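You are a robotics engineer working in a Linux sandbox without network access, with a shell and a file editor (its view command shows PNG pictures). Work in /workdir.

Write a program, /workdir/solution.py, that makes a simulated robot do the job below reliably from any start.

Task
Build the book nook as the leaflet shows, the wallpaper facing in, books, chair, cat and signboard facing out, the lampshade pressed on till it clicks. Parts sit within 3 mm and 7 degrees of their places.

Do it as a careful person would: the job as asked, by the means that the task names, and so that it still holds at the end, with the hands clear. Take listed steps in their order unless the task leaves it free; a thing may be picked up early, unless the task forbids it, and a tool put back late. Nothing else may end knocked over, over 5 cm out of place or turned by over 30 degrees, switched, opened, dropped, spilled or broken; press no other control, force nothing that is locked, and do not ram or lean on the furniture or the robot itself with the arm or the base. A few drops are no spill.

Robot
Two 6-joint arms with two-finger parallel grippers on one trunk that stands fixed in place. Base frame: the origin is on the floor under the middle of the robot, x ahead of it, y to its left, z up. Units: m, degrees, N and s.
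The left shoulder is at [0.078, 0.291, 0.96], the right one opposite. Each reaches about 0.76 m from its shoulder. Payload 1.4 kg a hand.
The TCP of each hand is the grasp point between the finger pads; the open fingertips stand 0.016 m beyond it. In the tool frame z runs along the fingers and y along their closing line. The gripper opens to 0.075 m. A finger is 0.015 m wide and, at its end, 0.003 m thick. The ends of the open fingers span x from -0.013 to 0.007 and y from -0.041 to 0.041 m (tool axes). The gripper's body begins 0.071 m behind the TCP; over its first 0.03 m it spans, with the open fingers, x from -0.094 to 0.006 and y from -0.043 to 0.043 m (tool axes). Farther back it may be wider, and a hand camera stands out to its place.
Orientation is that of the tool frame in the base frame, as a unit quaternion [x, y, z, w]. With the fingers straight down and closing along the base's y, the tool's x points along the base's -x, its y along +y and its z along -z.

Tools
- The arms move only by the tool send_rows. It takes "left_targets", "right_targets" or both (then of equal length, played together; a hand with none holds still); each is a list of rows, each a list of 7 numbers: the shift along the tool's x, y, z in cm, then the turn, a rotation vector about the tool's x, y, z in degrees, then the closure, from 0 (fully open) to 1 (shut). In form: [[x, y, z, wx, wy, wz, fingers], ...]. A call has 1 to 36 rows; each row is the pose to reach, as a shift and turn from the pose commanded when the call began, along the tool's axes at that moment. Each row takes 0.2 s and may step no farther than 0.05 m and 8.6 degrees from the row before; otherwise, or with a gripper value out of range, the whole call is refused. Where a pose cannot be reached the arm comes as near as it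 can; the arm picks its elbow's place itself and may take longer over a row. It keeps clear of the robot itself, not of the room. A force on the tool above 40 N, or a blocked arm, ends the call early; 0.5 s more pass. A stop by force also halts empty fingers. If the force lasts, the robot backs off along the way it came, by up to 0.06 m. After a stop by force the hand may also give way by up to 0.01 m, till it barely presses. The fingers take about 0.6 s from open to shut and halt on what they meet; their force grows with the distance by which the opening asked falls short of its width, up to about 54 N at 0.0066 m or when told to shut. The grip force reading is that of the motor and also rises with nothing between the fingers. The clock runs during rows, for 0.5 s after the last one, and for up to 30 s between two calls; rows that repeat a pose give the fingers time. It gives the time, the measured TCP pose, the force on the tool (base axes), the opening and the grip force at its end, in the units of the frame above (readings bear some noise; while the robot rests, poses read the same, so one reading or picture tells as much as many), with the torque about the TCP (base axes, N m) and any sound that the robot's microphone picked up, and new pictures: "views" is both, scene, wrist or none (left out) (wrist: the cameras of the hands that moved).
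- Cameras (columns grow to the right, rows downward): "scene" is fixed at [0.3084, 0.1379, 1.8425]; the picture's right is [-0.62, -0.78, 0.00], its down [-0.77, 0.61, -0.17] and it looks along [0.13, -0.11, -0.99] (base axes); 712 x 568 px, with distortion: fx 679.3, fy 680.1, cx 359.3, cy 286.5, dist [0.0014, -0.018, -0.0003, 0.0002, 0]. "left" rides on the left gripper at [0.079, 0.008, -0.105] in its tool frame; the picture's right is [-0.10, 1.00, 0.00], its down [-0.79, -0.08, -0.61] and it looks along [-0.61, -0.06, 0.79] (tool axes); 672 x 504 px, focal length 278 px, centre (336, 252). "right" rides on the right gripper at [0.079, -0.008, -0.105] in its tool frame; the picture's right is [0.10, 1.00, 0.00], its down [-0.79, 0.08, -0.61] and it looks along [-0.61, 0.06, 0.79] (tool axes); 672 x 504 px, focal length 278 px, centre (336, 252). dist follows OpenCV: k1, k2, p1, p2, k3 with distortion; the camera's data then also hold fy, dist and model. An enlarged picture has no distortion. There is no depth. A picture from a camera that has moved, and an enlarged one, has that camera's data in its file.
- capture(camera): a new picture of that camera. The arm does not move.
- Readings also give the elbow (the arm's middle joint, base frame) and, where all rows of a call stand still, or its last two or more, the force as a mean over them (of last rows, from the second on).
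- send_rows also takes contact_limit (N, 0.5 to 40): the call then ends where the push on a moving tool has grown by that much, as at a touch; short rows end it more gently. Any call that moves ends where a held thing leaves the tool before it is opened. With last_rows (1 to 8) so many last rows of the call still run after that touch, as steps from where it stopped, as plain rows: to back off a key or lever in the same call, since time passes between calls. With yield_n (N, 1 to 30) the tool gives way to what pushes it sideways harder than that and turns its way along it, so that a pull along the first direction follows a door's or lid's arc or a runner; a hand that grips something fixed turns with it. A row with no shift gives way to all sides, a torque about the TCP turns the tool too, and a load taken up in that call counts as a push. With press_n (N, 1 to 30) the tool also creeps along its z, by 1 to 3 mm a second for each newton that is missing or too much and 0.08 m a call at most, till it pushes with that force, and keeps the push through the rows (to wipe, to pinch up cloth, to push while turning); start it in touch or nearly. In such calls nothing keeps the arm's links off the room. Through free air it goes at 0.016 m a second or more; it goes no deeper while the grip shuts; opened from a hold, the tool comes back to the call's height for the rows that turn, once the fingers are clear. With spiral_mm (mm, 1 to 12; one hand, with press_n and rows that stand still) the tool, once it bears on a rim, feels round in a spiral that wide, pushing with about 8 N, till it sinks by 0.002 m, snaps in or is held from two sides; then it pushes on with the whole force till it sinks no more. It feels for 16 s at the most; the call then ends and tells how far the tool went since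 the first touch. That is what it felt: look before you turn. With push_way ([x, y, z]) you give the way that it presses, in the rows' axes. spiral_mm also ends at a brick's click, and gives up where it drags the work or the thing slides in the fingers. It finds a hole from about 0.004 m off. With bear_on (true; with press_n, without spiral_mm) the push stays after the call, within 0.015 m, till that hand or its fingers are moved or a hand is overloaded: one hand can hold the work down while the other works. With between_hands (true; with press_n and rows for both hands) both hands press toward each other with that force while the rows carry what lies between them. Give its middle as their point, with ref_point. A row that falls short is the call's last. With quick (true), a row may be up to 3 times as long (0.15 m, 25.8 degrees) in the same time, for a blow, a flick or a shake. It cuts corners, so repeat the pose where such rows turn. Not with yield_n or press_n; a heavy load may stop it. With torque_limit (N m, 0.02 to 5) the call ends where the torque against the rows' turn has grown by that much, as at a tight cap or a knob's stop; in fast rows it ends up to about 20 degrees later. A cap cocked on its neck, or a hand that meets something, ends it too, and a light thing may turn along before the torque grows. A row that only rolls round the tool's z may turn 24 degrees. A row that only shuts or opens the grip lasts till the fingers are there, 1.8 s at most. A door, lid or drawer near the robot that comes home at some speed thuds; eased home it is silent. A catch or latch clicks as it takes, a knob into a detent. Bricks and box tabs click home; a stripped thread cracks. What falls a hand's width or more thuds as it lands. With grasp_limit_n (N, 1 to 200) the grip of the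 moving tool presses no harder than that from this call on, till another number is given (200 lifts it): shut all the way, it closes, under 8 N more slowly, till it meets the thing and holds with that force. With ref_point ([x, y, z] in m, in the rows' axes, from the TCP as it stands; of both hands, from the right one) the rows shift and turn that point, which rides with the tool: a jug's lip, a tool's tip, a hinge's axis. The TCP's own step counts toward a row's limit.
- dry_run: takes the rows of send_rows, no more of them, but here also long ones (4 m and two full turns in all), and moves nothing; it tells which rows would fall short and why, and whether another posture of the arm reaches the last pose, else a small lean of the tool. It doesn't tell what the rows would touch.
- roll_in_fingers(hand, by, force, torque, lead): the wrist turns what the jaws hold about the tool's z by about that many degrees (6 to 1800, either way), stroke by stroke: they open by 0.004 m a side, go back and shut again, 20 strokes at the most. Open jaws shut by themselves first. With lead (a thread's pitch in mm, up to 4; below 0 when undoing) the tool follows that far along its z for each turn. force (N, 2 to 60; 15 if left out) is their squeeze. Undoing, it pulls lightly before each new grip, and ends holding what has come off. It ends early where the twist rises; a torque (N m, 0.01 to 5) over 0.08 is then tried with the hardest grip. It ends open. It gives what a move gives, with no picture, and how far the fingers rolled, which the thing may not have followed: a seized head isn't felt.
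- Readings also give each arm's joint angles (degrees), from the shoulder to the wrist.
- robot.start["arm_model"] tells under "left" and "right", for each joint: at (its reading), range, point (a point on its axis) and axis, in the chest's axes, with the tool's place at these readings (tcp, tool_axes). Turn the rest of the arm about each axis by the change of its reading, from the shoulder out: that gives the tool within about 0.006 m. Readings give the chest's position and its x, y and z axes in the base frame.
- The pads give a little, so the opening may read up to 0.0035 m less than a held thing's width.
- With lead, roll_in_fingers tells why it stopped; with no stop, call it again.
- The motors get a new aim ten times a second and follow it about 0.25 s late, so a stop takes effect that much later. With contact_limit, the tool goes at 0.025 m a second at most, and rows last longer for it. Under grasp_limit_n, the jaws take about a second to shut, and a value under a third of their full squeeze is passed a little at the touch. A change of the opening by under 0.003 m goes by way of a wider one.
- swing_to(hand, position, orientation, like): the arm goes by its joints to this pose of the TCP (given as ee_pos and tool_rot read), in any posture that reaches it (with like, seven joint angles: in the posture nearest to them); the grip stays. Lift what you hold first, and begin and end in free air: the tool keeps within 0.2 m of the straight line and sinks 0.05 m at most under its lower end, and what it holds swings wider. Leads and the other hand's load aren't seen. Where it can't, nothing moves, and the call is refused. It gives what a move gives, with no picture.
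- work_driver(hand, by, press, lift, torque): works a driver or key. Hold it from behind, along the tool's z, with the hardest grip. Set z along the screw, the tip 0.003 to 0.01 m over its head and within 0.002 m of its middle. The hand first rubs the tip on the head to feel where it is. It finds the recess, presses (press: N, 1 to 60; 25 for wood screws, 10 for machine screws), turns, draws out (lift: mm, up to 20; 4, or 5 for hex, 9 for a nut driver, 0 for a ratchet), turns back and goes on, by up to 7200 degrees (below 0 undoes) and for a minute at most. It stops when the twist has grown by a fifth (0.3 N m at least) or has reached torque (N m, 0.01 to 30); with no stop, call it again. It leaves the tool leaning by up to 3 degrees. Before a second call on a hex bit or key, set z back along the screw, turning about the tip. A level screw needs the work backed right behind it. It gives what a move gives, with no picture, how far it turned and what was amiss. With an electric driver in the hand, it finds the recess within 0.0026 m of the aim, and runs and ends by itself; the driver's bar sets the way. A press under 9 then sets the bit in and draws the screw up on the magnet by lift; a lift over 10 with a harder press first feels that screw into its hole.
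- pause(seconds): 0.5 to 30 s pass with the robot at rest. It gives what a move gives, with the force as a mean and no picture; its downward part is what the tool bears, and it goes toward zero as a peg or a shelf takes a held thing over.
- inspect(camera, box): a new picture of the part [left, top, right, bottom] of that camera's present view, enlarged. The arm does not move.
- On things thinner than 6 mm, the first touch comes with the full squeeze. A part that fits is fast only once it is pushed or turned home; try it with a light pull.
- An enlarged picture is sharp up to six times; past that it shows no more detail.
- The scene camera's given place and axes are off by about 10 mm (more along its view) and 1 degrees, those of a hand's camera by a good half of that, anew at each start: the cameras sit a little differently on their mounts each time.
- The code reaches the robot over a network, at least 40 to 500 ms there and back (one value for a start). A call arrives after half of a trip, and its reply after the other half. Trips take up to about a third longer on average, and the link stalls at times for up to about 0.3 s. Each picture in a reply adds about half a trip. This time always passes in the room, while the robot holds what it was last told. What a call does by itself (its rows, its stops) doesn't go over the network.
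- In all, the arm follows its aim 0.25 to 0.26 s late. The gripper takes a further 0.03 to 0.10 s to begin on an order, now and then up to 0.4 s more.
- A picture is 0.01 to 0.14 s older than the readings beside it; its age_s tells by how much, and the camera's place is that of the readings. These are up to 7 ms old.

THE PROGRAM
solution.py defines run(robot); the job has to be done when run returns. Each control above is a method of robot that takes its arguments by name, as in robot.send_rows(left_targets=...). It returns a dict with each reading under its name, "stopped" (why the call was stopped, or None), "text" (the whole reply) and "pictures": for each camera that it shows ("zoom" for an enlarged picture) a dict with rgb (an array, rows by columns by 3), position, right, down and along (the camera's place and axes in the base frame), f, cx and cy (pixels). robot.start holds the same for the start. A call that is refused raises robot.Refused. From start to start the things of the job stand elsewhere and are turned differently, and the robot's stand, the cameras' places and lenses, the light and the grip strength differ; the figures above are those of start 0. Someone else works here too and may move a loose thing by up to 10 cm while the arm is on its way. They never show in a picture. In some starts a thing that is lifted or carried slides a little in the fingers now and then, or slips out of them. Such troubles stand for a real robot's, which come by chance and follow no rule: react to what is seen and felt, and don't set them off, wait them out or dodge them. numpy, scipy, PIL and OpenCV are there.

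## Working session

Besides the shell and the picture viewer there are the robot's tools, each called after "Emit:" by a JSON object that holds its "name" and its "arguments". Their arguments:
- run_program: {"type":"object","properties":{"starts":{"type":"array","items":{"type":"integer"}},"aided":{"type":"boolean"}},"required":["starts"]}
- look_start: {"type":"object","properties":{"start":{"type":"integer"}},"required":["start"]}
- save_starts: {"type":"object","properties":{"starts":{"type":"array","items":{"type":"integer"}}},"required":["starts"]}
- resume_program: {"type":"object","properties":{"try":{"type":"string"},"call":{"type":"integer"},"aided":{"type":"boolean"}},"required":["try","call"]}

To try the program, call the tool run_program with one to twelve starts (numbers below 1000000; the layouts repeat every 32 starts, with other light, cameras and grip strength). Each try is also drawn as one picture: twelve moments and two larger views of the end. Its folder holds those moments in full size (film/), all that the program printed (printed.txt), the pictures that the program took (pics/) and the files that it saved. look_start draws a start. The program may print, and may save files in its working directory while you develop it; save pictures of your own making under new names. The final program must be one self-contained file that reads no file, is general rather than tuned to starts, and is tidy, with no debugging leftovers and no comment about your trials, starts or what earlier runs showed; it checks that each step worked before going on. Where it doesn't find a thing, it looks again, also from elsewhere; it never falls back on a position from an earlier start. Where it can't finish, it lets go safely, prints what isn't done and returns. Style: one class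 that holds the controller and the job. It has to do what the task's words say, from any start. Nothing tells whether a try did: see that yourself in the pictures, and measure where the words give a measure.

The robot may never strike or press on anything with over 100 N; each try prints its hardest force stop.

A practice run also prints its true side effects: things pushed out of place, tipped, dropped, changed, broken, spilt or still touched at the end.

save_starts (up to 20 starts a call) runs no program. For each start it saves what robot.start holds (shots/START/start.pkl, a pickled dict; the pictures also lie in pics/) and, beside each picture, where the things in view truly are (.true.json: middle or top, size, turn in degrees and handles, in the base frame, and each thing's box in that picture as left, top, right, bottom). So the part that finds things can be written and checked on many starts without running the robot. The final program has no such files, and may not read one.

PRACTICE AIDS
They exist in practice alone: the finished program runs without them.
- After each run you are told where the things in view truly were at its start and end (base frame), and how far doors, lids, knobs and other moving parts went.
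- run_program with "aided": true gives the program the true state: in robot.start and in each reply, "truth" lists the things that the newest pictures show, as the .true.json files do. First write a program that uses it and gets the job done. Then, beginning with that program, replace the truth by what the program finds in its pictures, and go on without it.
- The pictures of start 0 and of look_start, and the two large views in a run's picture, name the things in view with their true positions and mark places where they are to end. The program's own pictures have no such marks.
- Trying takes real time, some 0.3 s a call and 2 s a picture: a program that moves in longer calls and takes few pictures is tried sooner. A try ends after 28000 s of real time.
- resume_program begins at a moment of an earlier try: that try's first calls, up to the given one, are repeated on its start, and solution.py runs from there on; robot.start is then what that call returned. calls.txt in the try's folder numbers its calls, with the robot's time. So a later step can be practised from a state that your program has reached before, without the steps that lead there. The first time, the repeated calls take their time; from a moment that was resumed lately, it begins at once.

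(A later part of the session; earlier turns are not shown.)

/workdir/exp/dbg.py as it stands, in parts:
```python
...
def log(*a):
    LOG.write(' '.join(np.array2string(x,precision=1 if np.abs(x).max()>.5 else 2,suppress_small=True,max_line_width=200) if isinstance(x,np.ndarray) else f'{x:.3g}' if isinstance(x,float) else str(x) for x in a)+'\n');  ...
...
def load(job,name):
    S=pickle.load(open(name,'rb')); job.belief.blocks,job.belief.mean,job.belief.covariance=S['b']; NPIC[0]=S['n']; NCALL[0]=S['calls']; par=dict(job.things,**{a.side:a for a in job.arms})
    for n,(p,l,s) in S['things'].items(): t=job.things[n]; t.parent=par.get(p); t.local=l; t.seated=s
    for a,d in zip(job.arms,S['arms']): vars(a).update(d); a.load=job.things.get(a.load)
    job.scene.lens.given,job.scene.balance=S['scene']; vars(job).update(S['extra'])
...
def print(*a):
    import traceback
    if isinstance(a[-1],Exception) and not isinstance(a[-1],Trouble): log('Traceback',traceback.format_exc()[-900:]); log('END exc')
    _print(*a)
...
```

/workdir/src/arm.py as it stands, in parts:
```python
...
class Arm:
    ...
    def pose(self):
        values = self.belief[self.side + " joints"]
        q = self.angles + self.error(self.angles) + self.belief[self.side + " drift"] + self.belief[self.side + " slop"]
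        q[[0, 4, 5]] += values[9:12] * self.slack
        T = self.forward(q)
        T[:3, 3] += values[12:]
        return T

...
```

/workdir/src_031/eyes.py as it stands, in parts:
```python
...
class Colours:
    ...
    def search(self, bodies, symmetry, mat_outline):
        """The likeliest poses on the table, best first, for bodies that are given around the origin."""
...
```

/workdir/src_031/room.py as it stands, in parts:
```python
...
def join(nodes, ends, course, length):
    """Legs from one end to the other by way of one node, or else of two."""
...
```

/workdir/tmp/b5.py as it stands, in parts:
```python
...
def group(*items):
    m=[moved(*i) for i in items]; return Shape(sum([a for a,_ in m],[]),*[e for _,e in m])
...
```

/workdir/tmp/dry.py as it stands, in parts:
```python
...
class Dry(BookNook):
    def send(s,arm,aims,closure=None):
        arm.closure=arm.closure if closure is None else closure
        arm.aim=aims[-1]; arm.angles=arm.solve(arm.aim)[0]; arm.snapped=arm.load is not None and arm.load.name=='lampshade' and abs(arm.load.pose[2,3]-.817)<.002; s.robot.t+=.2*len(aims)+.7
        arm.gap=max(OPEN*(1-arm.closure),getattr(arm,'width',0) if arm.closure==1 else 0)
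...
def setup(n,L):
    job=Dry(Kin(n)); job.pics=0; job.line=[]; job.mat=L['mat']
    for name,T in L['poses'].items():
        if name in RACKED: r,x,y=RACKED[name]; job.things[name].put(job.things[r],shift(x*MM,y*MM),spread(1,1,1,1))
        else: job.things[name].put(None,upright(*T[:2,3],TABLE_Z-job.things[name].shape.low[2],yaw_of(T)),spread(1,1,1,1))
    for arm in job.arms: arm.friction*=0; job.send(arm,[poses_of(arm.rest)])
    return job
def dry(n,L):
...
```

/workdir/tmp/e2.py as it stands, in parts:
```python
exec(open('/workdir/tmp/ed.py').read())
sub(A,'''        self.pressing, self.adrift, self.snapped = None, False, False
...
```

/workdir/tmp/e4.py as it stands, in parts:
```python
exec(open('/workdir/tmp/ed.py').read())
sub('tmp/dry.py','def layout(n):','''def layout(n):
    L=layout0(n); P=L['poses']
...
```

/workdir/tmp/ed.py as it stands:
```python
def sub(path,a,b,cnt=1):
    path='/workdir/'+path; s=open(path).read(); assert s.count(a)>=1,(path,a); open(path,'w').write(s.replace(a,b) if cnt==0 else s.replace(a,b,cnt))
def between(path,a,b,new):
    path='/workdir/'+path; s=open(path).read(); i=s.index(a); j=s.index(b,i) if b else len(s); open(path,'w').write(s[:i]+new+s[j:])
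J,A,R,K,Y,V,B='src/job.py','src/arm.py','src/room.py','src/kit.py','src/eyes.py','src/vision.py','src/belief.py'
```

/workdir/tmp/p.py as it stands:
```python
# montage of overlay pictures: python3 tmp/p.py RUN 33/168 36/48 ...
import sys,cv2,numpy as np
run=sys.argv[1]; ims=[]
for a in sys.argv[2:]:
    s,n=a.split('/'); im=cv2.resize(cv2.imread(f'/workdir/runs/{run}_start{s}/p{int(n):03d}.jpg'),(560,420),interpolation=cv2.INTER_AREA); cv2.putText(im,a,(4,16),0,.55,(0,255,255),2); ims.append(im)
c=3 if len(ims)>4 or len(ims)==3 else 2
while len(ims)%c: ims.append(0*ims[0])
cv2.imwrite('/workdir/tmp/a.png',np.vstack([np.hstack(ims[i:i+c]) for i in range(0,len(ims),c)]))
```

```bash
cd /workdir; python3 - <<'EOF'
exec(open('/workdir/tmp/ed.py').read())
sub('tmp/dry.py',"arm.snapped=arm.load is not None and arm.load.name=='lampshade' and abs(arm.load.pose[2,3]-.817)<.002;","s.clicked|=arm.load is not None and arm.load.name=='lampshade' and abs(arm.load.pose[2,3]-.817)<.002;")
sub('tmp/dry.py',"arm.friction*=0;","arm.friction*=0; arm.lag*=0;")
EOF
time FAST=1 tmp/pkg.sh tmp/dry.py 34 42; cat tmp/pkg.sh; cat tmp/new.py; ls tmp/q18.py && sed -n 1,60p tmp/q18.py
```

```text
34 ok sim 503s pics 160 cpu 11s 
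    front be l l8 c0.2 STOW[0.4  0.31] | back bea l l30 c0.6 STOW[0.58 0.55] | floor l l15 c0.2 SLIDE[0.55 0.09]-91>[0.43 0.1 ]-91  | armchair r l0 c0.4 STOW[ 0.4  -0.29] | clock wa l l38 c1.5 SLIDE[0.62 0.3 ]-72>[0.62 0.27]-12  | window w l l38 c0.6+0.5+0.1 | picture  l l30 c0.3+0.1+0.0 | clock wa l l47 c1.4 SLIDE[0.62 0.27]-12>[0.62 0.29]-80  | clock wa l l43 c4.8 SLIDE[0.62 0.29]-80>[0.59 0.29]-88  | clock wa l l8 c3.0+0.9+0.0 | back bea l l30 c0.4+0.3+1.1 | front be l l8 c0.3+0.2+0.0
42 ok sim 534s pics 162 cpu 13s 
    front be l l8 c0.2 STOW[0.34 0.22] | back bea l l8 c0.2 STOW[0.4  0.46] | floor r l22 c0.2 SLIDE[0.5  0.01]-90>[ 0.37 -0.01]-90  | blue she r l8 c0.2 STOW[ 0.4  -0.32] | armchair r l15 c0.1 STOW[ 0.52 -0.11] | clock wa l l15 c0.3 SLIDE[0.56 0.24]-94>[0.56 0.24]-49  | window w l l30 c0.5+0.3+0.1 | picture  l l22 c0.3+0.2+0.0 | clock wa l l15 c0.2 SLIDE[0.56 0.24]-49>[0.54 0.26]-94  | clock wa l l30 c0.9+0.4+0.0 | back bea l l15 c0.0+0.2+1.1 | front be l l8 c0.2+0.1+0.0
#!/bin/bash
# run a python script over numbers on two cores
s=$1; shift; echo "$@" | tr ' ' '\n' | OMP_NUM_THREADS=1 OPENBLAS_NUM_THREADS=1 xargs -P2 -n1 python3 $s
import sys,pickle,time,glob,json,os
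for f in ['geom','vision','kit','belief','arm','room','eyes','job']: exec(compile(open(f'/workdir/src/{f}.py').read(),f'/workdir/src/{f}.py','exec'))
sys.path.insert(0,'/workdir/tmp'); from mont import mont
np.set_printoptions(precision=2,suppress=True,linewidth=170)
class Fake:
    def __init__(s,n): s.start=pickle.load(open(f'/workdir/shots/{n}/start.pkl','rb'))
class Scene:
    """offline robot with scene zooms from tiles"""
    def __init__(s,n,run='012'):
        s.D=D=pickle.load(open(f'/workdir/runs/{run}_start{n}/D.pkl','rb')); s.start=D['start']; s.truth=D['start']['truth']; s.calls=0
        W=D['whole']; h,w=W['rgb'].shape[:2]; s.big=np.zeros((4*h,4*w,3),np.uint8); base=View(W)
        for b,p,_ in D['tiles']:
            v=View(p); xs,ys=np.meshgrid(np.arange(4*b[0],4*b[2]),np.arange(4*b[1],4*b[3]))
            px=v.project(base.eye+base.rays(np.stack([(xs+.5)/4-.5,(ys+.5)/4-.5],-1))).astype(np.float32)
            s.big[ys,xs]=cv2.remap(p['rgb'],px[...,0],px[...,1],cv2.INTER_LINEAR,borderMode=cv2.BORDER_REPLICATE)
    def inspect(s,camera,box):
        s.calls+=1; W=dict(s.D['whole']); h,w=W['rgb'].shape[:2]; k=w/(box[2]-box[0])
        if k>1.01:
            M=np.array([[4/k,0,4*box[0]+2/k-.5],[0,4/k,4*box[1]+2/k-.5]]); src=s.big if k>3 else cv2.GaussianBlur(s.big,(0,0),1.6/k)
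            W.update(rgb=cv2.warpAffine(src,M,(w,h),flags=cv2.INTER_CUBIC|cv2.WARP_INVERSE_MAP,borderMode=cv2.BORDER_REPLICATE),f=W['f']*k,cx=(W['cx']-box[0])*k,cy=(W['cy']-box[1])*k)
        return {'pictures':{'zoom':W}}
tmp/q18.py
__name__='x'; exec(open('/workdir/tmp/tea.py').read())
K={k.name:k for k in kit()}; names=list(K)[4:]; rng=np.random.default_rng(0)
for st in (65,69):
    d=f'/workdir/runs/031_start{st}'; seated={}
    for l in open(d+'/log.txt'):
        m=re.search(r'APPROVE p(\d+) (.*?) True',l)
        if m: seated[m.group(2)]=int(m.group(1))
    done=set()
    for f in rd(d+'/fits.pkl'):
        if f['name']!='floor' or f['n']<=seated['window wall'] or f['n'] in done or not f['hand'] or 256<f['n']<305: continue
        done.add(f['n']); v=View(pic(d,f['n']),f['cam'],f['balance']); T=f['pose']; on=[n for n in names if seated.get(n,999)<f['n']]
        others=[Body(K[n].shape,P) for n,P in f['others']]+[BACKDROP,Body(finger_shape(f['hand'][1]),f['hand'][0]),Body(PALM,f['hand'][0])]
        out=[]
        for skip in (lambda n:n.endswith('wall'),lambda n:False):
            T1=T@from_vector(rng.normal(size=6)*spread(1,.7,.1,.1)); b=[Body(K['floor'].shape,T1)]+[Body(K[n].shape,T1@K[n].seat) for n in on if not skip(n)]
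            cov=np.diag(spread(1.2,1,.15,.2)**2); F=Fit(v,b,cov,others+[Body(K[n].shape,T1@K[n].seat) for n in on if skip(n)]).search(int(np.clip(3*blur_of(v,b,cov),6,90)))
            e=(apply(F.motion@T1,(0,0,.12))-apply(T,(0,0,.12)))*1e3; out.append(f'{F.support:.2f} n{F.count:3d} err {np.linalg.norm(e):.1f}')
        print(st,f['n'],on[-1],'no walls',out[0],'| all',out[1],'| run %.2f'%f['support'])
real	0m13.863s
user	0m24.212s
sys	0m1.189s
```

Emit:
{"name": "run_program", "arguments": {"starts": [66,74,69]}}

```text
start 66: the program ran to its end; ended at 883 s after 437 calls; force stops 0; side effects: none; picture: runs/032_start66/film.png
truly, at the start (base frame, m): model floor middle [0.553, 0.094, 0.75], turned -90.0 degrees; model bookshelf middle [0.43, -0.129, 0.757], turned 89.0 degrees; model bookshelf middle [0.708, -0.309, 0.757], turned -84.0 degrees; model bookshelf middle [0.462, -0.246, 0.757], turned 7.0 degrees; model armchair middle [0.408, -0.308, 0.761], turned 158.0 degrees; model pot plant middle [0.385, -0.176, 0.752], turned -89.0 degrees; model lamp stand middle [0.373, -0.134, 0.773], turned 154.0 degrees; model footstool middle [0.445, -0.196, 0.747], turned 56.0 degrees; model table leg middle [0.566, -0.057, 0.754], turned 15.0 degrees; model table disc middle [0.68, -0.038, 0.747], turned -155.0 degrees; model teapot middle [0.57, -0.109, 0.748], turned 130.0 degrees; model window wall middle [0.661, 0.318, 0.809], turned -71.0 degrees; model picture wall middle [0.622, 0.305, 0.813], turned -71.0 degrees; model clock wall middle [0.582, 0.292, 0.813], turned -71.0 degrees; model signboard middle [0.49, 0.449, 0.762], turned -92.0 degrees; model railing middle [0.487, 0.343, 0.762], turned -92.0 degrees
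truly, at the end (base frame, m): model floor middle [0.438, 0.026, 0.75], turned -78.0 degrees; model bookshelf middle [0.472, 0.072, 0.772], turned -78.0 degrees; model bookshelf middle [0.471, 0.071, 0.802], turned -78.0 degrees; model bookshelf middle [0.471, 0.071, 0.832], turned -78.0 degrees; model armchair middle [0.455, 0.009, 0.776], turned -78.0 degrees; model pot plant middle [0.471, 0.07, 0.857], turned -125.0 degrees; model lamp stand middle [0.49, -0.02, 0.788], turned 151.0 degrees; model footstool middle [0.414, 0.0, 0.762], turned 142.0 degrees; model table disc middle [0.424, 0.051, 0.786], turned -114.0 degrees; model teapot middle [0.398, 0.113, 0.747], turned -161.0 degrees; model window wall middle [0.661, 0.318, 0.809], turned -71.0 degrees; model picture wall middle [0.622, 0.305, 0.813], turned -71.0 degrees; model clock wall middle [0.582, 0.292, 0.813], turned -71.0 degrees; model signboard middle [0.49, 0.449, 0.762], turned -92.0 degrees; model railing middle [0.487, 0.343, 0.762], turned -92.0 degrees; model cat middle [0.485, 0.271, 0.77], turned -92.0 degrees
Trouble: the teapot is not in its seat
Trouble: the teapot is not where it was
Trouble: the teapot is not where it was
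Trouble: the teapot is out of reach
Trouble: the teapot is out of reach
Trouble: the teapot is out of reach
Trouble: the teapot is out of reach
Trouble: the teapot is out of reach
Trouble: the teapot is out of reach
Not done: teapot, railing, cat, window wall, picture wall, clock wall, back beam, front beam, signboard.
seated 10

start 74: the program ran to its end; ended at 1328 s after 716 calls; force stops 0; side effects: none; picture: runs/032_start74/film.png
truly, at the start (base frame, m): model floor middle [0.51, 0.015, 0.75], turned -90.0 degrees; model bookshelf middle [0.549, -0.331, 0.757], turned 90.0 degrees; model bookshelf middle [0.493, -0.169, 0.757], turned 78.0 degrees; model bookshelf middle [0.381, -0.227, 0.757], turned -120.0 degrees; model armchair middle [0.555, -0.194, 0.761], turned 67.0 degrees; model pot plant middle [0.631, 0.076, 0.752], turned 73.0 degrees; model lamp stand middle [0.485, -0.238, 0.773], turned -55.0 degrees; model footstool middle [0.356, -0.338, 0.747], turned 73.0 degrees; model table leg middle [0.349, -0.143, 0.754], turned -92.0 degrees; model table disc middle [0.493, -0.326, 0.747], turned -77.0 degrees; model teapot middle [0.44, -0.186, 0.748], turned -178.0 degrees; model window wall middle [0.605, 0.235, 0.809], turned -94.0 degrees; model picture wall middle [0.563, 0.238, 0.813], turned -94.0 degrees; model clock wall middle [0.521, 0.241, 0.813], turned -94.0 degrees; model signboard middle [0.418, 0.32, 0.762], turned -80.0 degrees; model railing middle [0.437, 0.216, 0.762], turned -80.0 degrees
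truly, at the end (base frame, m): model floor middle [0.382, 0.02, 0.75], turned -102.0 degrees; model bookshelf middle [0.433, 0.048, 0.772], turned -102.0 degrees; model bookshelf middle [0.433, 0.048, 0.802], turned -102.0 degrees; model bookshelf middle [0.433, 0.048, 0.832], turned -102.0 degrees; model armchair middle [0.392, -0.002, 0.776], turned -102.0 degrees; model pot plant middle [0.434, 0.048, 0.857], turned 32.0 degrees; model lamp stand middle [0.411, -0.043, 0.788], turned -53.0 degrees; model footstool middle [0.351, 0.006, 0.762], turned -120.0 degrees; model table leg middle [0.381, 0.05, 0.769], turned 60.0 degrees; model table disc middle [0.381, 0.05, 0.786], turned 59.0 degrees; model teapot middle [0.381, 0.05, 0.796], turned -102.0 degrees; model window wall middle [0.441, 0.008, 0.81], turned -102.0 degrees; model picture wall middle [0.398, 0.094, 0.815], turned -12.0 degrees; model clock wall middle [0.366, -0.053, 0.814], turned 168.0 degrees; model signboard middle [0.337, 0.03, 0.892], turned -102.0 degrees; model railing middle [0.316, -0.004, 0.763], turned -102.0 degrees
The book nook is built.
seated 19

start 69: the program ran to its end; ended at 1642 s after 837 calls; force stops 0; side effects: none; picture: runs/032_start69/film.png
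truly, at the start (base frame, m): model floor middle [0.51, 0.029, 0.75], turned -89.0 degrees; model bookshelf middle [0.355, -0.194, 0.757], turned 151.0 degrees; model bookshelf middle [0.534, -0.112, 0.757], turned -142.0 degrees; model bookshelf middle [0.58, -0.225, 0.757], turned -11.0 degrees; model armchair middle [0.553, -0.338, 0.761], turned 113.0 degrees; model pot plant middle [0.691, -0.386, 0.752], turned -141.0 degrees; model lamp stand middle [0.654, -0.274, 0.773], turned -98.0 degrees; model footstool middle [0.387, -0.329, 0.747], turned -47.0 degrees; model table leg middle [0.441, -0.179, 0.754], turned -138.0 degrees; model table disc middle [0.438, -0.25, 0.747], turned -177.0 degrees; model teapot middle [0.578, -0.271, 0.748], turned -162.0 degrees; model window wall middle [0.561, 0.259, 0.809], turned -73.0 degrees; model picture wall middle [0.521, 0.247, 0.813], turned -73.0 degrees; model clock wall middle [0.48, 0.235, 0.813], turned -73.0 degrees; model signboard middle [0.393, 0.363, 0.762], turned -97.0 degrees; model railing middle [0.38, 0.258, 0.762], turned -97.0 degrees
truly, at the end (base frame, m): model floor middle [0.387, 0.043, 0.75], turned -102.0 degrees; model bookshelf middle [0.437, 0.072, 0.772], turned -101.0 degrees; model bookshelf middle [0.438, 0.072, 0.802], turned -101.0 degrees; model bookshelf middle [0.438, 0.072, 0.832], turned -101.0 degrees; model armchair middle [0.397, 0.02, 0.776], turned -101.0 degrees; model pot plant middle [0.438, 0.073, 0.857], turned -107.0 degrees; model lamp stand middle [0.417, -0.02, 0.788], turned -65.0 degrees; model footstool middle [0.356, 0.029, 0.762], turned 106.0 degrees; model table leg middle [0.385, 0.072, 0.769], turned 2.0 degrees; model table disc middle [0.385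, 0.072, 0.786], turned -22.0 degrees; model teapot middle [0.385, 0.073, 0.796], turned -100.0 degrees; model window wall middle [0.446, 0.031, 0.81], turned -102.0 degrees; model picture wall middle [0.402, 0.117, 0.815], turned -11.0 degrees; model clock wall middle [0.372, -0.03, 0.814], turned 168.0 degrees; model signboard middle [0.343, 0.052, 0.892], turned -101.0 degrees; model railing middle [0.321, 0.018, 0.763], turned -102.0 degrees
Trouble: the table disc does not go into its seat
Trouble: the back beam does not go into its seat
The book nook is built.
seated 19
```

```bash
cd /workdir; python3 tmp/sum.py 032; cat tmp/lk.sh; tmp/lk.sh 032 66 teapot | cut -c1-200
```

```text
66 stow front | stow back | slide floor@92 | red she:4 | green s:3 | blue sh:3 | watch | pot pla:3 | lamp st:3 | lampsha:4 | stow armchair | armchai:3 | watch | watch | footsto:12 | table l:4 | table d:5 | stow teapot | !teapot is not in its seat c411 p163 | teapot:5 NOT [ 0.  0.  0. -0. -0. -0.] | !teapot is not where it was c418 p166 | !teapot is not where it was c424 p169 | !teapot is out of reach c430 p172 | !teapot is out of reach c433 p173 | !teapot is out of reach c434 p174 | !teapot is out of reach c435 p175 | !teapot is out of reach c436 p176 | !teapot is out of reach c437 p177 | END t878 c437 p177 cpu65 ['tea
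69 stow front | stow back | slide floor@96 | watch | red she:7 | green s:3 | blue sh:4 | pot pla:7 | lamp st:3 | lampsha:4 | stow armchair | armchai:3 | watch | footsto:5 | table l:4 | watch | watch | stow table | !table disc does not go into its seat c425 p167 | table d:7 | teapot:3 | railing:5 | cat:4 | window :7 | picture:4 | clock w:4 | watch | watch | stow back | !back beam does not go into its seat c726 p260 | watch | back be:15 | front b:4 | signboa:3 | END t1642 c837 p295 cpu126 []
74 stow front | stow back | slide floor@98 | watch | red she:4 | stow green | green s:3 | blue sh:3 | watch | pot pla:3 | lamp st:4 | lampsha:3 | stow armchair | armchai:3 | watch | footsto:3 | table l:4 | table d:6 | teapot:5 | railing:3 | cat:3 | slide wall@428 | window :5 | picture:5 | slide wall@498 | clock w:3 | watch | watch | back be:23 | watch | front b:14 | signboa:3 | END t1328 c716 p259 cpu101 []
#!/bin/bash
# looks of a part: tmp/lk.sh RUN START NAME
grep -E "(look|WATCH|APPROVE) p[0-9]+ $3|> (take|mount).* $3|TROUBLE.*$3" /workdir/runs/$1_start$2/log.txt | sed 's/^ *//; s/  */ /g; s/\[ /[/g; s/before//; s/after/->/' | sed "s/$3 //" | cut -c1-130
> take right lean 22.5 head 225 skew 0 [566.2 -115.8 739.9 128.7] t698 c364 cpu51
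> take left lean 0 head 330 skew 0 [367.6 -111.2 740. -119.9] t726 c379 cpu52
> mount gap 15.1 in hand [2.1 -0.4 -20.6 -0.4 -1.9 31.4] t758 c390 cpu52
look p157  [-3.5 1.8 19.5 -0.4 -1.1 -0.1] -> [-1.5 -0.5 18.4 -2.1 -6. 1.7] 
look p158  [-2.3 -1.3 9.7 0.8 -1.2 -0.1] -> [-3.8 -1.4 9.2 0.2 -1.1 -0.2] 
look p159  [-0.1 -1.2 9.9 0.7 -1.2 -0. ] -> [-0.1 -2.3 9.6 0.5 -1.2 -0.3] 
look p160  [-0.5 -0.9 9.2 0.8 -1.3 -0.1] -> [-0.8 -1.8 9.1 0.9 -1.4 -0.2] 
look p161  [-0.3 -0.9 1.3 0. -0.2 0.1] -> [-2.4 -1.7 1.2 0.2 0.1 0. ] 
!! TROUBLE the is not in its seat t803 c411 p163
APPROVE p163 False [0. 0. 0. -0. -0. -0.]
!! TROUBLE the is not where it was t825 c418 p166
!! TROUBLE the is not where it was t847 c424 p169
!! TROUBLE the is out of reach t867 c430 p172
!! TROUBLE the is out of reach t878 c433 p173
!! TROUBLE the is out of reach t878 c434 p174
!! TROUBLE the is out of reach t878 c435 p175
!! TROUBLE the is out of reach t878 c436 p176
!! TROUBLE the is out of reach t878 c437 p177
```

```bash
cd /workdir; awk '/> mount teapot/{f=1} f{print} /c418/{if(f)exit}' runs/032_start66/log.txt | cut -c1-190; python3 tmp/p.py 032 66/157 66/160 66/161 66/162 66/163 66/166
```

```text
> mount teapot gap 15.1 in hand [  2.1  -0.4 -20.6  -0.4  -1.9  31.4] t758 c390 cpu52
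      fit p157 l floor 0.86 n386 d [-2.5  0.7  0.5 -0.3  0.2  0.1] sd [1.8 1.8 1.5 0.3 0.3 0.3] 0.1s
      fit p157 l table disc 0.66 n92 d [-0.5 -0.2 -0.3 -0.1  0.1  0. ] sd [0.39 0.24 0.28 0.29 0.28 0.1 ] 0.0s
      fit p157 l table disc 0.66 n96 d [-0.6 -0.3 -0.5 -0.8  0.1  0. ] sd [0.6 0.6 0.3 2.5 0.3 0.5] 0.0s
      fit p157 l teapot 0.64 n66 d [-0.1  0.1  0.5  0.   0.1 -0.1] sd [0.3 0.3 0.6 0.5 0.5 0.4] 0.0s
      fit p157 l teapot 0.78 n66 d [ 1.6 -1.  -1.  -1.7 -4.9  1.9] sd [2.5 2.5 2.6 6.  6.  3. ] 0.0s
    look p157 teapot before [-3.5  1.8 19.5 -0.4 -1.1 -0.1] after [-1.5 -0.5 18.4 -2.1 -6.   1.7] 
      fit p158 l floor 0.85 n382 d [ 0.6 -1.   0.4 -0.1  0.1 -0.2] sd [0.9 1.  0.7 0.2 0.1 0.2] 0.1s
      fit p158 l table disc 0.70 n74 d [-0.24  0.05 -0.03  0.04  0.08  0.01] sd [0.23 0.19 0.25 0.27 0.26 0.1 ] 0.0s
      fit p158 l table disc 0.69 n68 d [-0.29  0.05 -0.09  0.1   0.15  0.  ] sd [0.5 0.5 0.3 2.5 0.3 0.5] 0.0s
      fit p158 l teapot 0.67 n62 d [ 0.1 -0.1 -0.2 -0.6  0.1 -0.3] sd [0.4 0.4 1.  0.9 0.8 0.6] 0.0s
      fit p158 l teapot 0.71 n64 d [ 2.7 -2.1 -4.4 -2.7 -5.2  0.9] sd [2.5 2.5 2.7 6.1 6.1 3.1] 0.0s
    look p158 teapot before [-2.3 -1.3  9.7  0.8 -1.2 -0.1] after [-3.8 -1.4  9.2  0.2 -1.1 -0.2] 
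      fit p159 l floor 0.85 n387 d [-0.5  0.3  0.  -0.   0.1  0. ] sd [0.8 0.8 0.6 0.1 0.1 0.2] 0.1s
      fit p159 l table disc 0.69 n79 d [-0.16 -0.03 -0.2   0.01  0.04  0.  ] sd [0.2  0.17 0.25 0.25 0.25 0.09] 0.0s
      fit p159 l table disc 0.69 n79 d [-0.21 -0.05 -0.34  0.03  0.07 -0.  ] sd [0.5 0.5 0.3 2.5 0.3 0.5] 0.0s
      fit p159 l teapot 0.60 n66 d [ 0.13 -0.12 -0.23 -0.21  0.06 -0.17] sd [0.4 0.3 0.8 0.7 0.6 0.4] 0.0s
      fit p159 l teapot 0.62 n58 d [ 3.1 -2.1 -4.8 -0.3 -7.6  1.7] sd [2.5 2.5 2.6 6.  6.  3. ] 0.0s
    look p159 teapot before [-0.1 -1.2  9.9  0.7 -1.2 -0. ] after [-0.1 -2.3  9.6  0.5 -1.2 -0.3] 
      fit p160 l floor 0.84 n385 d [-0.9  0.8  0.2  0.   0.1  0.1] sd [0.7 0.7 0.6 0.1 0.1 0.2] 0.1s
      fit p160 l table disc 0.70 n75 d [-0.13 -0.04 -0.26 -0.01  0.06 -0.  ] sd [0.19 0.17 0.24 0.24 0.23 0.09] 0.0s
      fit p160 l table disc 0.70 n74 d [-0.2  -0.08 -0.41 -0.16  0.09 -0.  ] sd [0.5 0.5 0.3 2.5 0.3 0.5] 0.0s
      fit p160 l teapot 0.65 n64 d [ 0.01  0.14  0.03  0.1  -0.1  -0.08] sd [0.3 0.3 0.7 0.6 0.6 0.4] 0.0s
      fit p160 l teapot 0.61 n66 d [-0.1  0.6  0.7  1.7 -1.6  0.1] sd [2.5 2.5 2.6 6.  6.  3. ] 0.0s
    look p160 teapot before [-0.5 -0.9  9.2  0.8 -1.3 -0.1] after [-0.8 -1.8  9.1  0.9 -1.4 -0.2] 
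      fit p161 l floor 0.84 n394 d [ 0.6 -0.5  0.3 -0.1 -0.1 -0. ] sd [0.8 0.8 0.6 0.1 0.1 0.3] 0.1s
      fit p161 l table disc 0.72 n85 d [-0.12 -0.3  -0.11  0.07  0.05 -0.  ] sd [0.19 0.17 0.24 0.24 0.23 0.1 ] 0.0s
      fit p161 l table disc 0.73 n86 d [-0.2 -0.3 -0.2  0.6  0.1 -0.1] sd [0.5 0.5 0.3 2.5 0.3 0.5] 0.0s
      fit p161 l teapot 0.67 n63 d [-0.24  0.13  0.1   0.26  0.   -0.05] sd [0.3 0.3 0.6 0.6 0.5 0.3] 0.0s
      fit p161 l teapot 0.73 n68 d [-1.6  1.   2.1  1.   3.3 -1.4] sd [2.5 2.5 2.6 6.  6.  3. ] 0.0s
    look p161 teapot before [-0.3 -0.9  1.3  0.  -0.2  0.1] after [-2.4 -1.7  1.2  0.2  0.1  0. ] 
  > let_go t778 c403 cpu54
      fit p162 l floor 0.85 n464 d [-0.7 -0.4  0.9 -0.1  0.  -0.1] sd [0.7 0.7 0.6 0.1 0.1 0.2] 0.1s
      fit p162 l teapot 0.04 n73 d [ 0.25  0.36 -0.01 -0.05  0.03 -0.  ] sd [0.5 0.5 0.3 0.5 0.5 0.9] 0.0s
      fit p162 l teapot 0.24 n78 d [-2.3 -9.8  1.9 -2.9  5.9 -3.5] sd [3.  3.  3.  5.  5.  5.1] 0.0s
      fit p163 r floor 0.84 n691 d [-0.2  1.6  1.1  0.1  0.2 -0.1] sd [2.1 1.8 1.8 0.3 0.3 0.3] 0.1s
      fit p163 r teapot 0.17 n73 d [-0.6  0.3  0.1  0.  -0.1 -0.4] sd [0.5 0.6 0.3 0.5 0.5 0.9] 0.0s
      fit p163 r teapot 0.22 n75 d [-4.1 -3.6  3.3 -1.2 -1.5  2.3] sd [3.  3.1 3.  5.  5.  5.1] 0.0s
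!! TROUBLE the teapot is not in its seat t803 c411 p163
    APPROVE p163 teapot False [ 0.  0.  0. -0. -0. -0.]
> review t806 c412 cpu54
      fit p165 s teapot 0.63 n65 d [ -0.6  -1.2   0.1   0.   -0.  -13.6] sd [ 2.5  2.5  0.6  0.1  0.1 12.1] 0.0s
      fit p165 s teapot 0.71 n58 d [-1.2 -0.7  0.1  0.  -0.  -3.8] sd [ 2.5  2.5  0.6  0.1  0.1 12.1] 0.0s
      fit p165 s teapot 0.70 n59 d [-1.4 -0.   0.1 -0.  -0.  -8.7] sd [ 2.5  2.5  0.6  0.1  0.1 12.1] 0.0s
      fit p165 s teapot 0.80 n69 d [-1.2  0.6  0.1  0.  -0.  25.1] sd [ 2.5  2.5  0.6  0.1  0.1 12.1] 0.0s
      fit p165 s teapot 0.79 n68 d [-0.7  1.2  0.1 -0.  -0.  -4.6] sd [ 2.5  2.5  0.6  0.1  0.1 12.1] 0.0s
      fit p165 s teapot 0.77 n64 d [  0.    1.3   0.1  -0.    0.  -14. ] sd [ 2.5  2.5  0.6  0.1  0.1 12.1] 0.0s
      fit p165 s teapot 0.65 n64 d [ 0.6  1.2  0.1 -0.   0.   0.5] sd [ 2.5  2.5  0.6  0.1  0.1 12.1] 0.0s
      fit p165 s teapot 0.61 n57 d [ 1.1  0.8  0.1 -0.   0.  -4.3] sd [ 2.5  2.5  0.6  0.1  0.1 12.1] 0.0s
      fit p165 s teapot 0.70 n57 d [ 1.4 -0.   0.   0.   0.  -7.3] sd [ 2.5  2.5  0.6  0.1  0.1 12.1] 0.0s
      fit p165 s teapot 0.74 n70 d [ 1.3 -0.6  0.1  0.   0.  27.1] sd [ 2.5  2.5  0.6  0.1  0.1 12.1] 0.0s
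      fit p165 s teapot 0.79 n66 d [ 0.6 -1.3  0.1  0.   0.   7.4] sd [ 2.5  2.5  0.6  0.1  0.1 12.1] 0.0s
      fit p165 s teapot 0.78 n65 d [-0.  -1.4  0.1  0.  -0.  -7.6] sd [ 2.5  2.5  0.6  0.1  0.1 12.1] 0.0s
    recognise teapot 1.36 [394.5 110.1 740.  178. ]
      fit p165 s teapot 0.77 n65 d [ 0.   0.   0.1 -0.  -0.  11.5] sd [ 2.5  2.5  0.6  0.1  0.1 12.1] 0.0s
  > explore [] t815 c416 cpu56
> examine teapot t815 c416 cpu56
      fit p166 l teapot 0.22 n144 d [  3.9  -5.2   3.1   0.3   0.5 -22.6] sd [ 2.9  5.4  1.7  0.2  0.3 12.1] 0.0s
      fit p166 l teapot 0.35 n153 d [ 0.9  3.7  0.8  0.1 -0.1 15.4] sd [ 2.8  5.4  1.7  0.3  0.3 12.1] 0.1s
      fit p166 l teapot 0.44 n105 d [ 7.8  7.9 -2.5 -0.5 -0.1 -5.2] sd [ 4.2  4.3  1.7  0.3  0.2 12.1] 0.1s
      fit p166 l teapot 0.49 n129 d [  4.8   1.4   0.3  -0.   -0.1 -18. ] sd [ 5.4  2.9  1.7  0.3  0.2 12.1] 0.0s
      fit p166 l teapot 0.53 n140 d [  5.5  -1.4  -0.   -0.    0.  -21.9] sd [ 5.4  2.8  1.7  0.3  0.3 12.1] 0.1s
      fit p166 l teapot 0.31 n100 d [ 9.4 -8.6 -4.  -0.   0.7 13.8] sd [ 4.3  4.2  1.7  0.2  0.3 12.1] 0.1s
      fit p166 l teapot 0.30 n76 d [  3.3  -9.8  -2.3   0.2   0.5 -13.7] sd [ 2.9  5.4  1.7  0.2  0.3 12.1] 0.0s
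      fit p166 l teapot 0.36 n159 d [ -1.5  -5.8  -0.   -0.    0.  -24. ] sd [ 2.8  5.4  1.7  0.3  0.3 12.1] 0.0s
      fit p166 l teapot 0.52 n109 d [-5.9 -5.9 -1.3  0.2 -0.1  1.1] sd [ 4.2  4.3  1.7  0.3  0.2 12.1] 0.0s
      fit p166 l teapot 0.40 n95 d [-8.5 -2.5 -1.6  0.2 -0.3 13. ] sd [ 5.4  2.9  1.7  0.3  0.2 12.1] 0.0s
      fit p166 l teapot 0.51 n117 d [ -8.3   2.1  -1.2   0.2  -0.3 -18.3] sd [ 5.4  2.8  1.7  0.3  0.3 12.1] 0.0s
      fit p166 l teapot 0.37 n127 d [-4.2  4.2 -0.1  0.1 -0.1  7.3] sd [ 4.3  4.2  1.7  0.2  0.3 12.1] 0.0s
    recognise teapot 0.614 [397.  104.5 740.   70.5]
!! TROUBLE the teapot is not where it was t825 c418 p166
```

View /workdir/tmp/a.png

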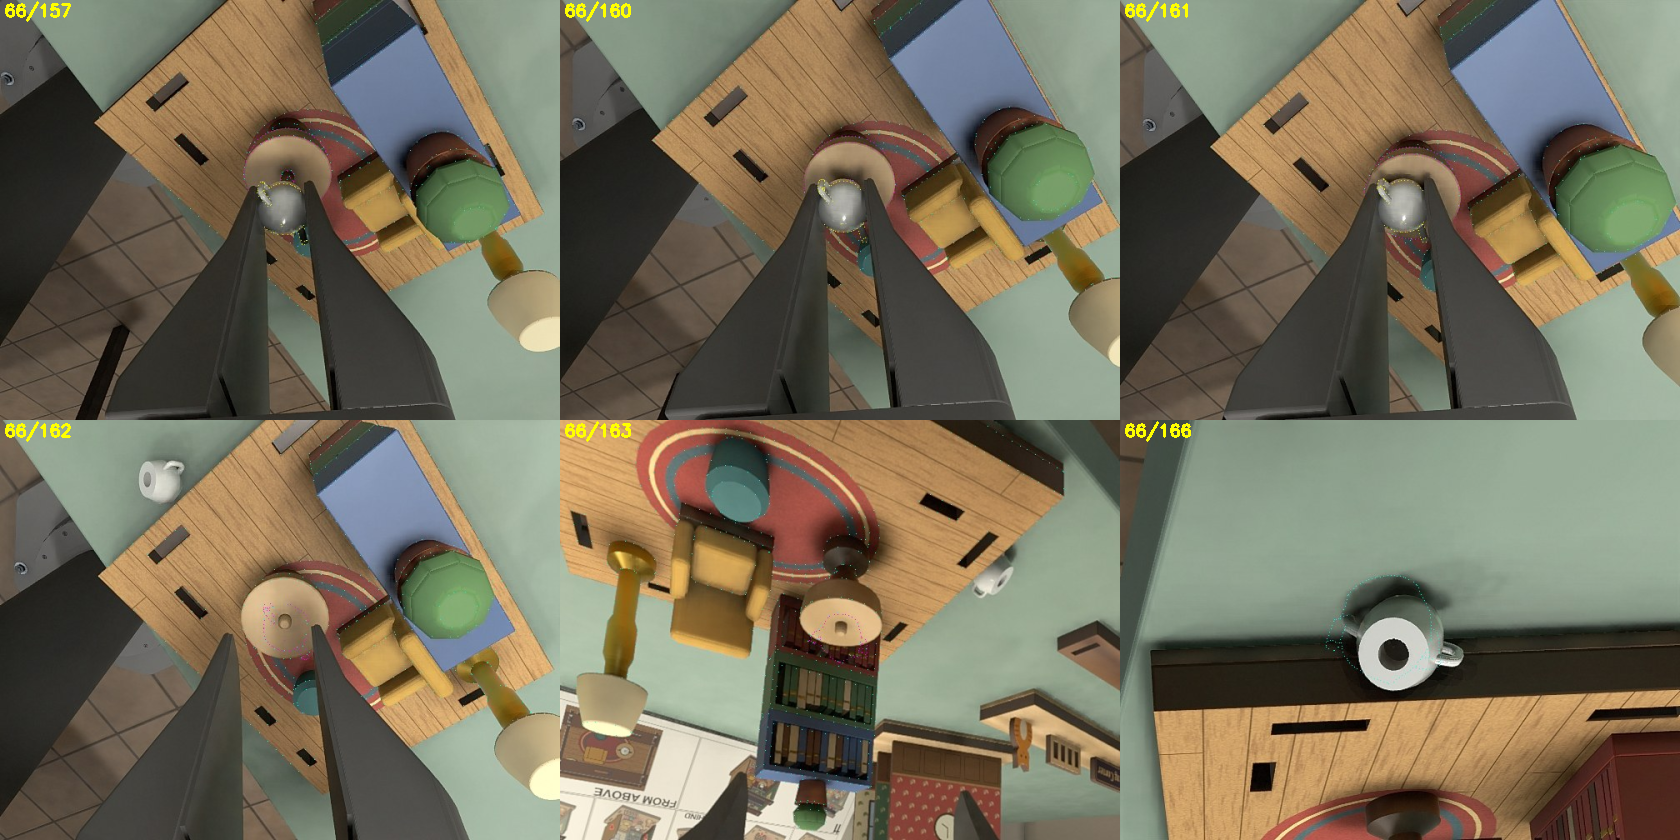

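```bash
cd /workdir; cat > tmp/q20.py <<'EOF'
import re,glob,sys,numpy as np,collections
rows=collections.defaultdict(list)
for d in sorted(glob.glob('/workdir/runs/03[1-9]_start*')+glob.glob('/workdir/runs/0[4-9]*_start*')):
    if sys.argv[1:] and d.split('/')[-1][:3] not in sys.argv[1:]: continue
    last=None
    for l in open(d+'/log.txt'):
        m=re.search(r'look p(\d+) (.*?) before \[(.*?)\] after \[(.*?)\]',l)
        if m: last=(m.group(2),np.array(m.group(4).split(),float),m.group(1))
        m=re.search(r'APPROVE p\d+ (.*?) (True|False)',l)
        if m and last: rows[last[0]].append(f"{d[-2:]}:{last[1][0]:.1f},{last[1][1]:.1f},{last[1][2]:.1f}{'' if m.group(2)=='True' else '!'}")
for k,v in rows.items(): print(f'{k:12}',' | '.join(v))
EOF
python3 tmp/q20.py; grep -h -B6 "WATCH" runs/032_start*/log.txt | grep -E "WATCH" | cut -c1-170
```

```text
red shelf    65:-0.3,-0.1,-0.0 | 66:-0.0,-0.1,-0.3 | 69:-0.4,0.3,-0.0 | 74:-0.2,0.1,0.7 | 66:0.4,0.2,0.2 | 69:0.1,0.1,0.4 | 74:0.8,-0.3,-1.0
green shelf  65:-0.5,0.3,0.0 | 66:-0.5,-0.0,0.1 | 69:0.3,0.1,0.3 | 74:0.3,0.5,0.3 | 66:-0.1,-0.3,-0.0 | 69:-0.1,0.4,0.2 | 74:0.2,0.8,0.2
blue shelf   65:0.3,0.5,-0.0 | 66:0.0,-1.0,1.4 | 69:-0.5,-0.4,0.1 | 74:0.8,-0.1,0.9 | 66:0.4,-0.8,0.0 | 69:0.5,-0.6,0.1 | 74:-0.1,0.6,0.0
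pot plant    65:0.3,0.1,0.4 | 66:0.8,-0.5,0.9 | 69:-0.6,0.2,0.2 | 74:-0.6,-0.1,0.6 | 66:0.7,-0.7,0.6 | 69:0.1,0.1,0.2 | 74:0.1,0.9,0.3
lamp stand   65:0.2,0.3,-0.1 | 66:0.3,-0.3,-0.3 | 69:-0.5,0.4,-0.0 | 74:0.1,0.2,0.0 | 66:0.3,0.1,-0.1 | 69:0.2,-0.0,0.0 | 74:-0.2,0.0,-0.1
lampshade    65:-0.2,3.2,3.5 | 66:-0.4,0.8,-1.0 | 69:-0.9,1.2,-1.8 | 74:-2.2,2.0,-1.0 | 66:-0.2,0.4,-1.1 | 69:-0.1,-0.6,2.6 | 74:-2.5,2.3,-1.0
armchair     65:-0.7,1.3,-0.1 | 69:-0.6,0.7,-0.0 | 74:0.2,0.5,-0.0 | 66:-0.3,0.5,-0.1 | 69:0.6,0.3,-0.1 | 74:-0.5,0.5,-0.0
footstool    65:0.3,0.5,-0.5 | 69:0.2,-0.1,-0.1 | 74:0.3,-0.1,-0.0 | 66:-0.1,-0.3,-0.5 | 69:-0.1,0.4,0.0 | 74:0.1,-1.0,-0.6
table leg    65:-0.0,-0.8,-0.7 | 69:0.2,-0.7,-0.9 | 74:0.1,-0.1,0.1 | 66:0.3,0.0,0.1 | 69:0.7,-1.0,-0.9 | 74:0.2,-0.7,-0.4
table disc   65:-0.6,1.2,0.2 | 69:-0.7,-0.5,-0.1 | 74:0.0,-0.5,-0.4 | 66:0.5,-0.3,0.5 | 69:-1.0,-0.3,-0.3 | 74:-0.6,-0.5,-0.4
teapot       65:-1.4,1.5,-0.6 | 69:-1.0,1.1,-0.8 | 66:-2.4,-1.7,1.2! | 69:-1.2,0.8,-0.3 | 74:-1.2,0.1,-1.1
railing      65:-0.6,-0.4,0.4 | 69:-0.2,0.5,-0.2 | 69:0.1,-0.1,-0.2 | 74:0.3,0.3,-0.7
cat          65:0.1,-0.2,-0.4 | 69:0.2,0.0,-0.6 | 69:0.3,0.2,-0.4 | 74:0.7,-0.5,-1.1
window wall  65:-0.6,-0.3,0.3 | 69:-0.1,0.2,0.1 | 69:0.1,-0.4,0.4 | 74:-0.7,-0.7,-1.1
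picture wall 65:-0.4,0.6,0.0 | 69:-0.2,0.5,0.1 | 69:0.1,0.2,0.2 | 74:-1.0,0.3,0.0
clock wall   65:0.9,-0.1,-0.0 | 69:2.1,-0.1,0.9 | 69:-1.6,0.1,-1.4 | 74:0.1,-0.2,0.6
back beam    65:0.4,-0.5,0.3 | 69:0.9,0.2,0.3 | 69:0.5,-0.6,0.0 | 74:0.7,-0.9,0.3
front beam   65:0.7,-0.5,0.6 | 69:2.8,-0.4,2.4 | 69:1.0,1.0,0.9 | 74:0.5,-0.7,0.1
signboard    65:0.6,0.0,0.3 | 69:0.0,-0.2,-0.2 | 69:0.8,0.2,0.8 | 74:1.2,0.1,-0.6
    WATCH p83 pot plant before [ 2.6 -4.4 22.3  2.9  2.   0.2] after [ 2.6 -4.4 22.3  2.9  2.   0.2]
    WATCH p118 footstool before [ 3.4 -2.2 18.1  0.3  1.8 -0.4] after [ 4.1 -2.1 18.2  0.3  2.  -0.4]
    WATCH p127 footstool before [ 0.9 -1.7 20.1 -0.3 -0.3  0.1] after [ 0.9 -1.6 20.1 -0.3 -0.3  0. ]
    WATCH p62 red shelf before [ 5.2  2.1 18.5  0.7  1.6 -0.5] after [ 5.2  2.2 18.7  0.5  1.4 -0.6]
    WATCH p127 footstool before [ 0.8 -1.  17.   1.2 -0.4  0.1] after [ 1.  -0.3 17.1  1.2 -0.5  0.1]
    WATCH p148 table disc before [-2.6  1.  21.3  0.2  0.1 -0.1] after [-2.6  1.  21.3  0.2  0.1 -0.1]
    WATCH p155 table disc before [-2.7 -1.4 20.9  0.1  0.3 -0.1] after [-2.7 -1.4 20.9  0.1  0.3 -0.1]
    WATCH p240 back beam before [ 4.4  2.5 22.1  0.3  0.5 -0.3] after [ 1.8  2.8 22.8  0.1 -0.  -0.5]
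    WATCH p247 back beam before [-0.1  1.3 22.4  1.3  0.2 -0.1] after [-0.1  1.3 22.4  1.3  0.2 -0.1]
    WATCH p271 back beam before [-0.7  2.9 28.1  0.9 -0.   0.5] after [-0.7  2.9 28.1  0.9 -0.   0.5]
    WATCH p64 red shelf before [ 3.4  0.6 18.4  0.   2.   0. ] after [ 3.7  0.5 17.1 -0.5  1.7  0.1]
    WATCH p92 pot plant before [-1.4 -1.4 22.3  3.9 -1.8  0.4] after [-1.3 -0.9 21.3  4.5 -1.8  0.4]
    WATCH p127 footstool before [ 1.1  1.  20.   0.5 -0.5 -0.2] after [ 1.   0.3 19.3  1.7 -0.9 -0.2]
    WATCH p214 back beam before [-1.   2.2 24.8  1.1 -0.2  0.3] after [-1.   2.2 24.8  1.1 -0.2  0.3]
    WATCH p225 back beam before [ 1.5  0.8 22.4  1.4  2.2 -0.3] after [ 2.   0.9 22.7  1.   2.6 -0.6]
    WATCH p242 front beam before [ 2.7  2.4 25.9  1.1 -0.4  0.2] after [ 2.7  2.4 25.9  1.1 -0.4  0.2]
```

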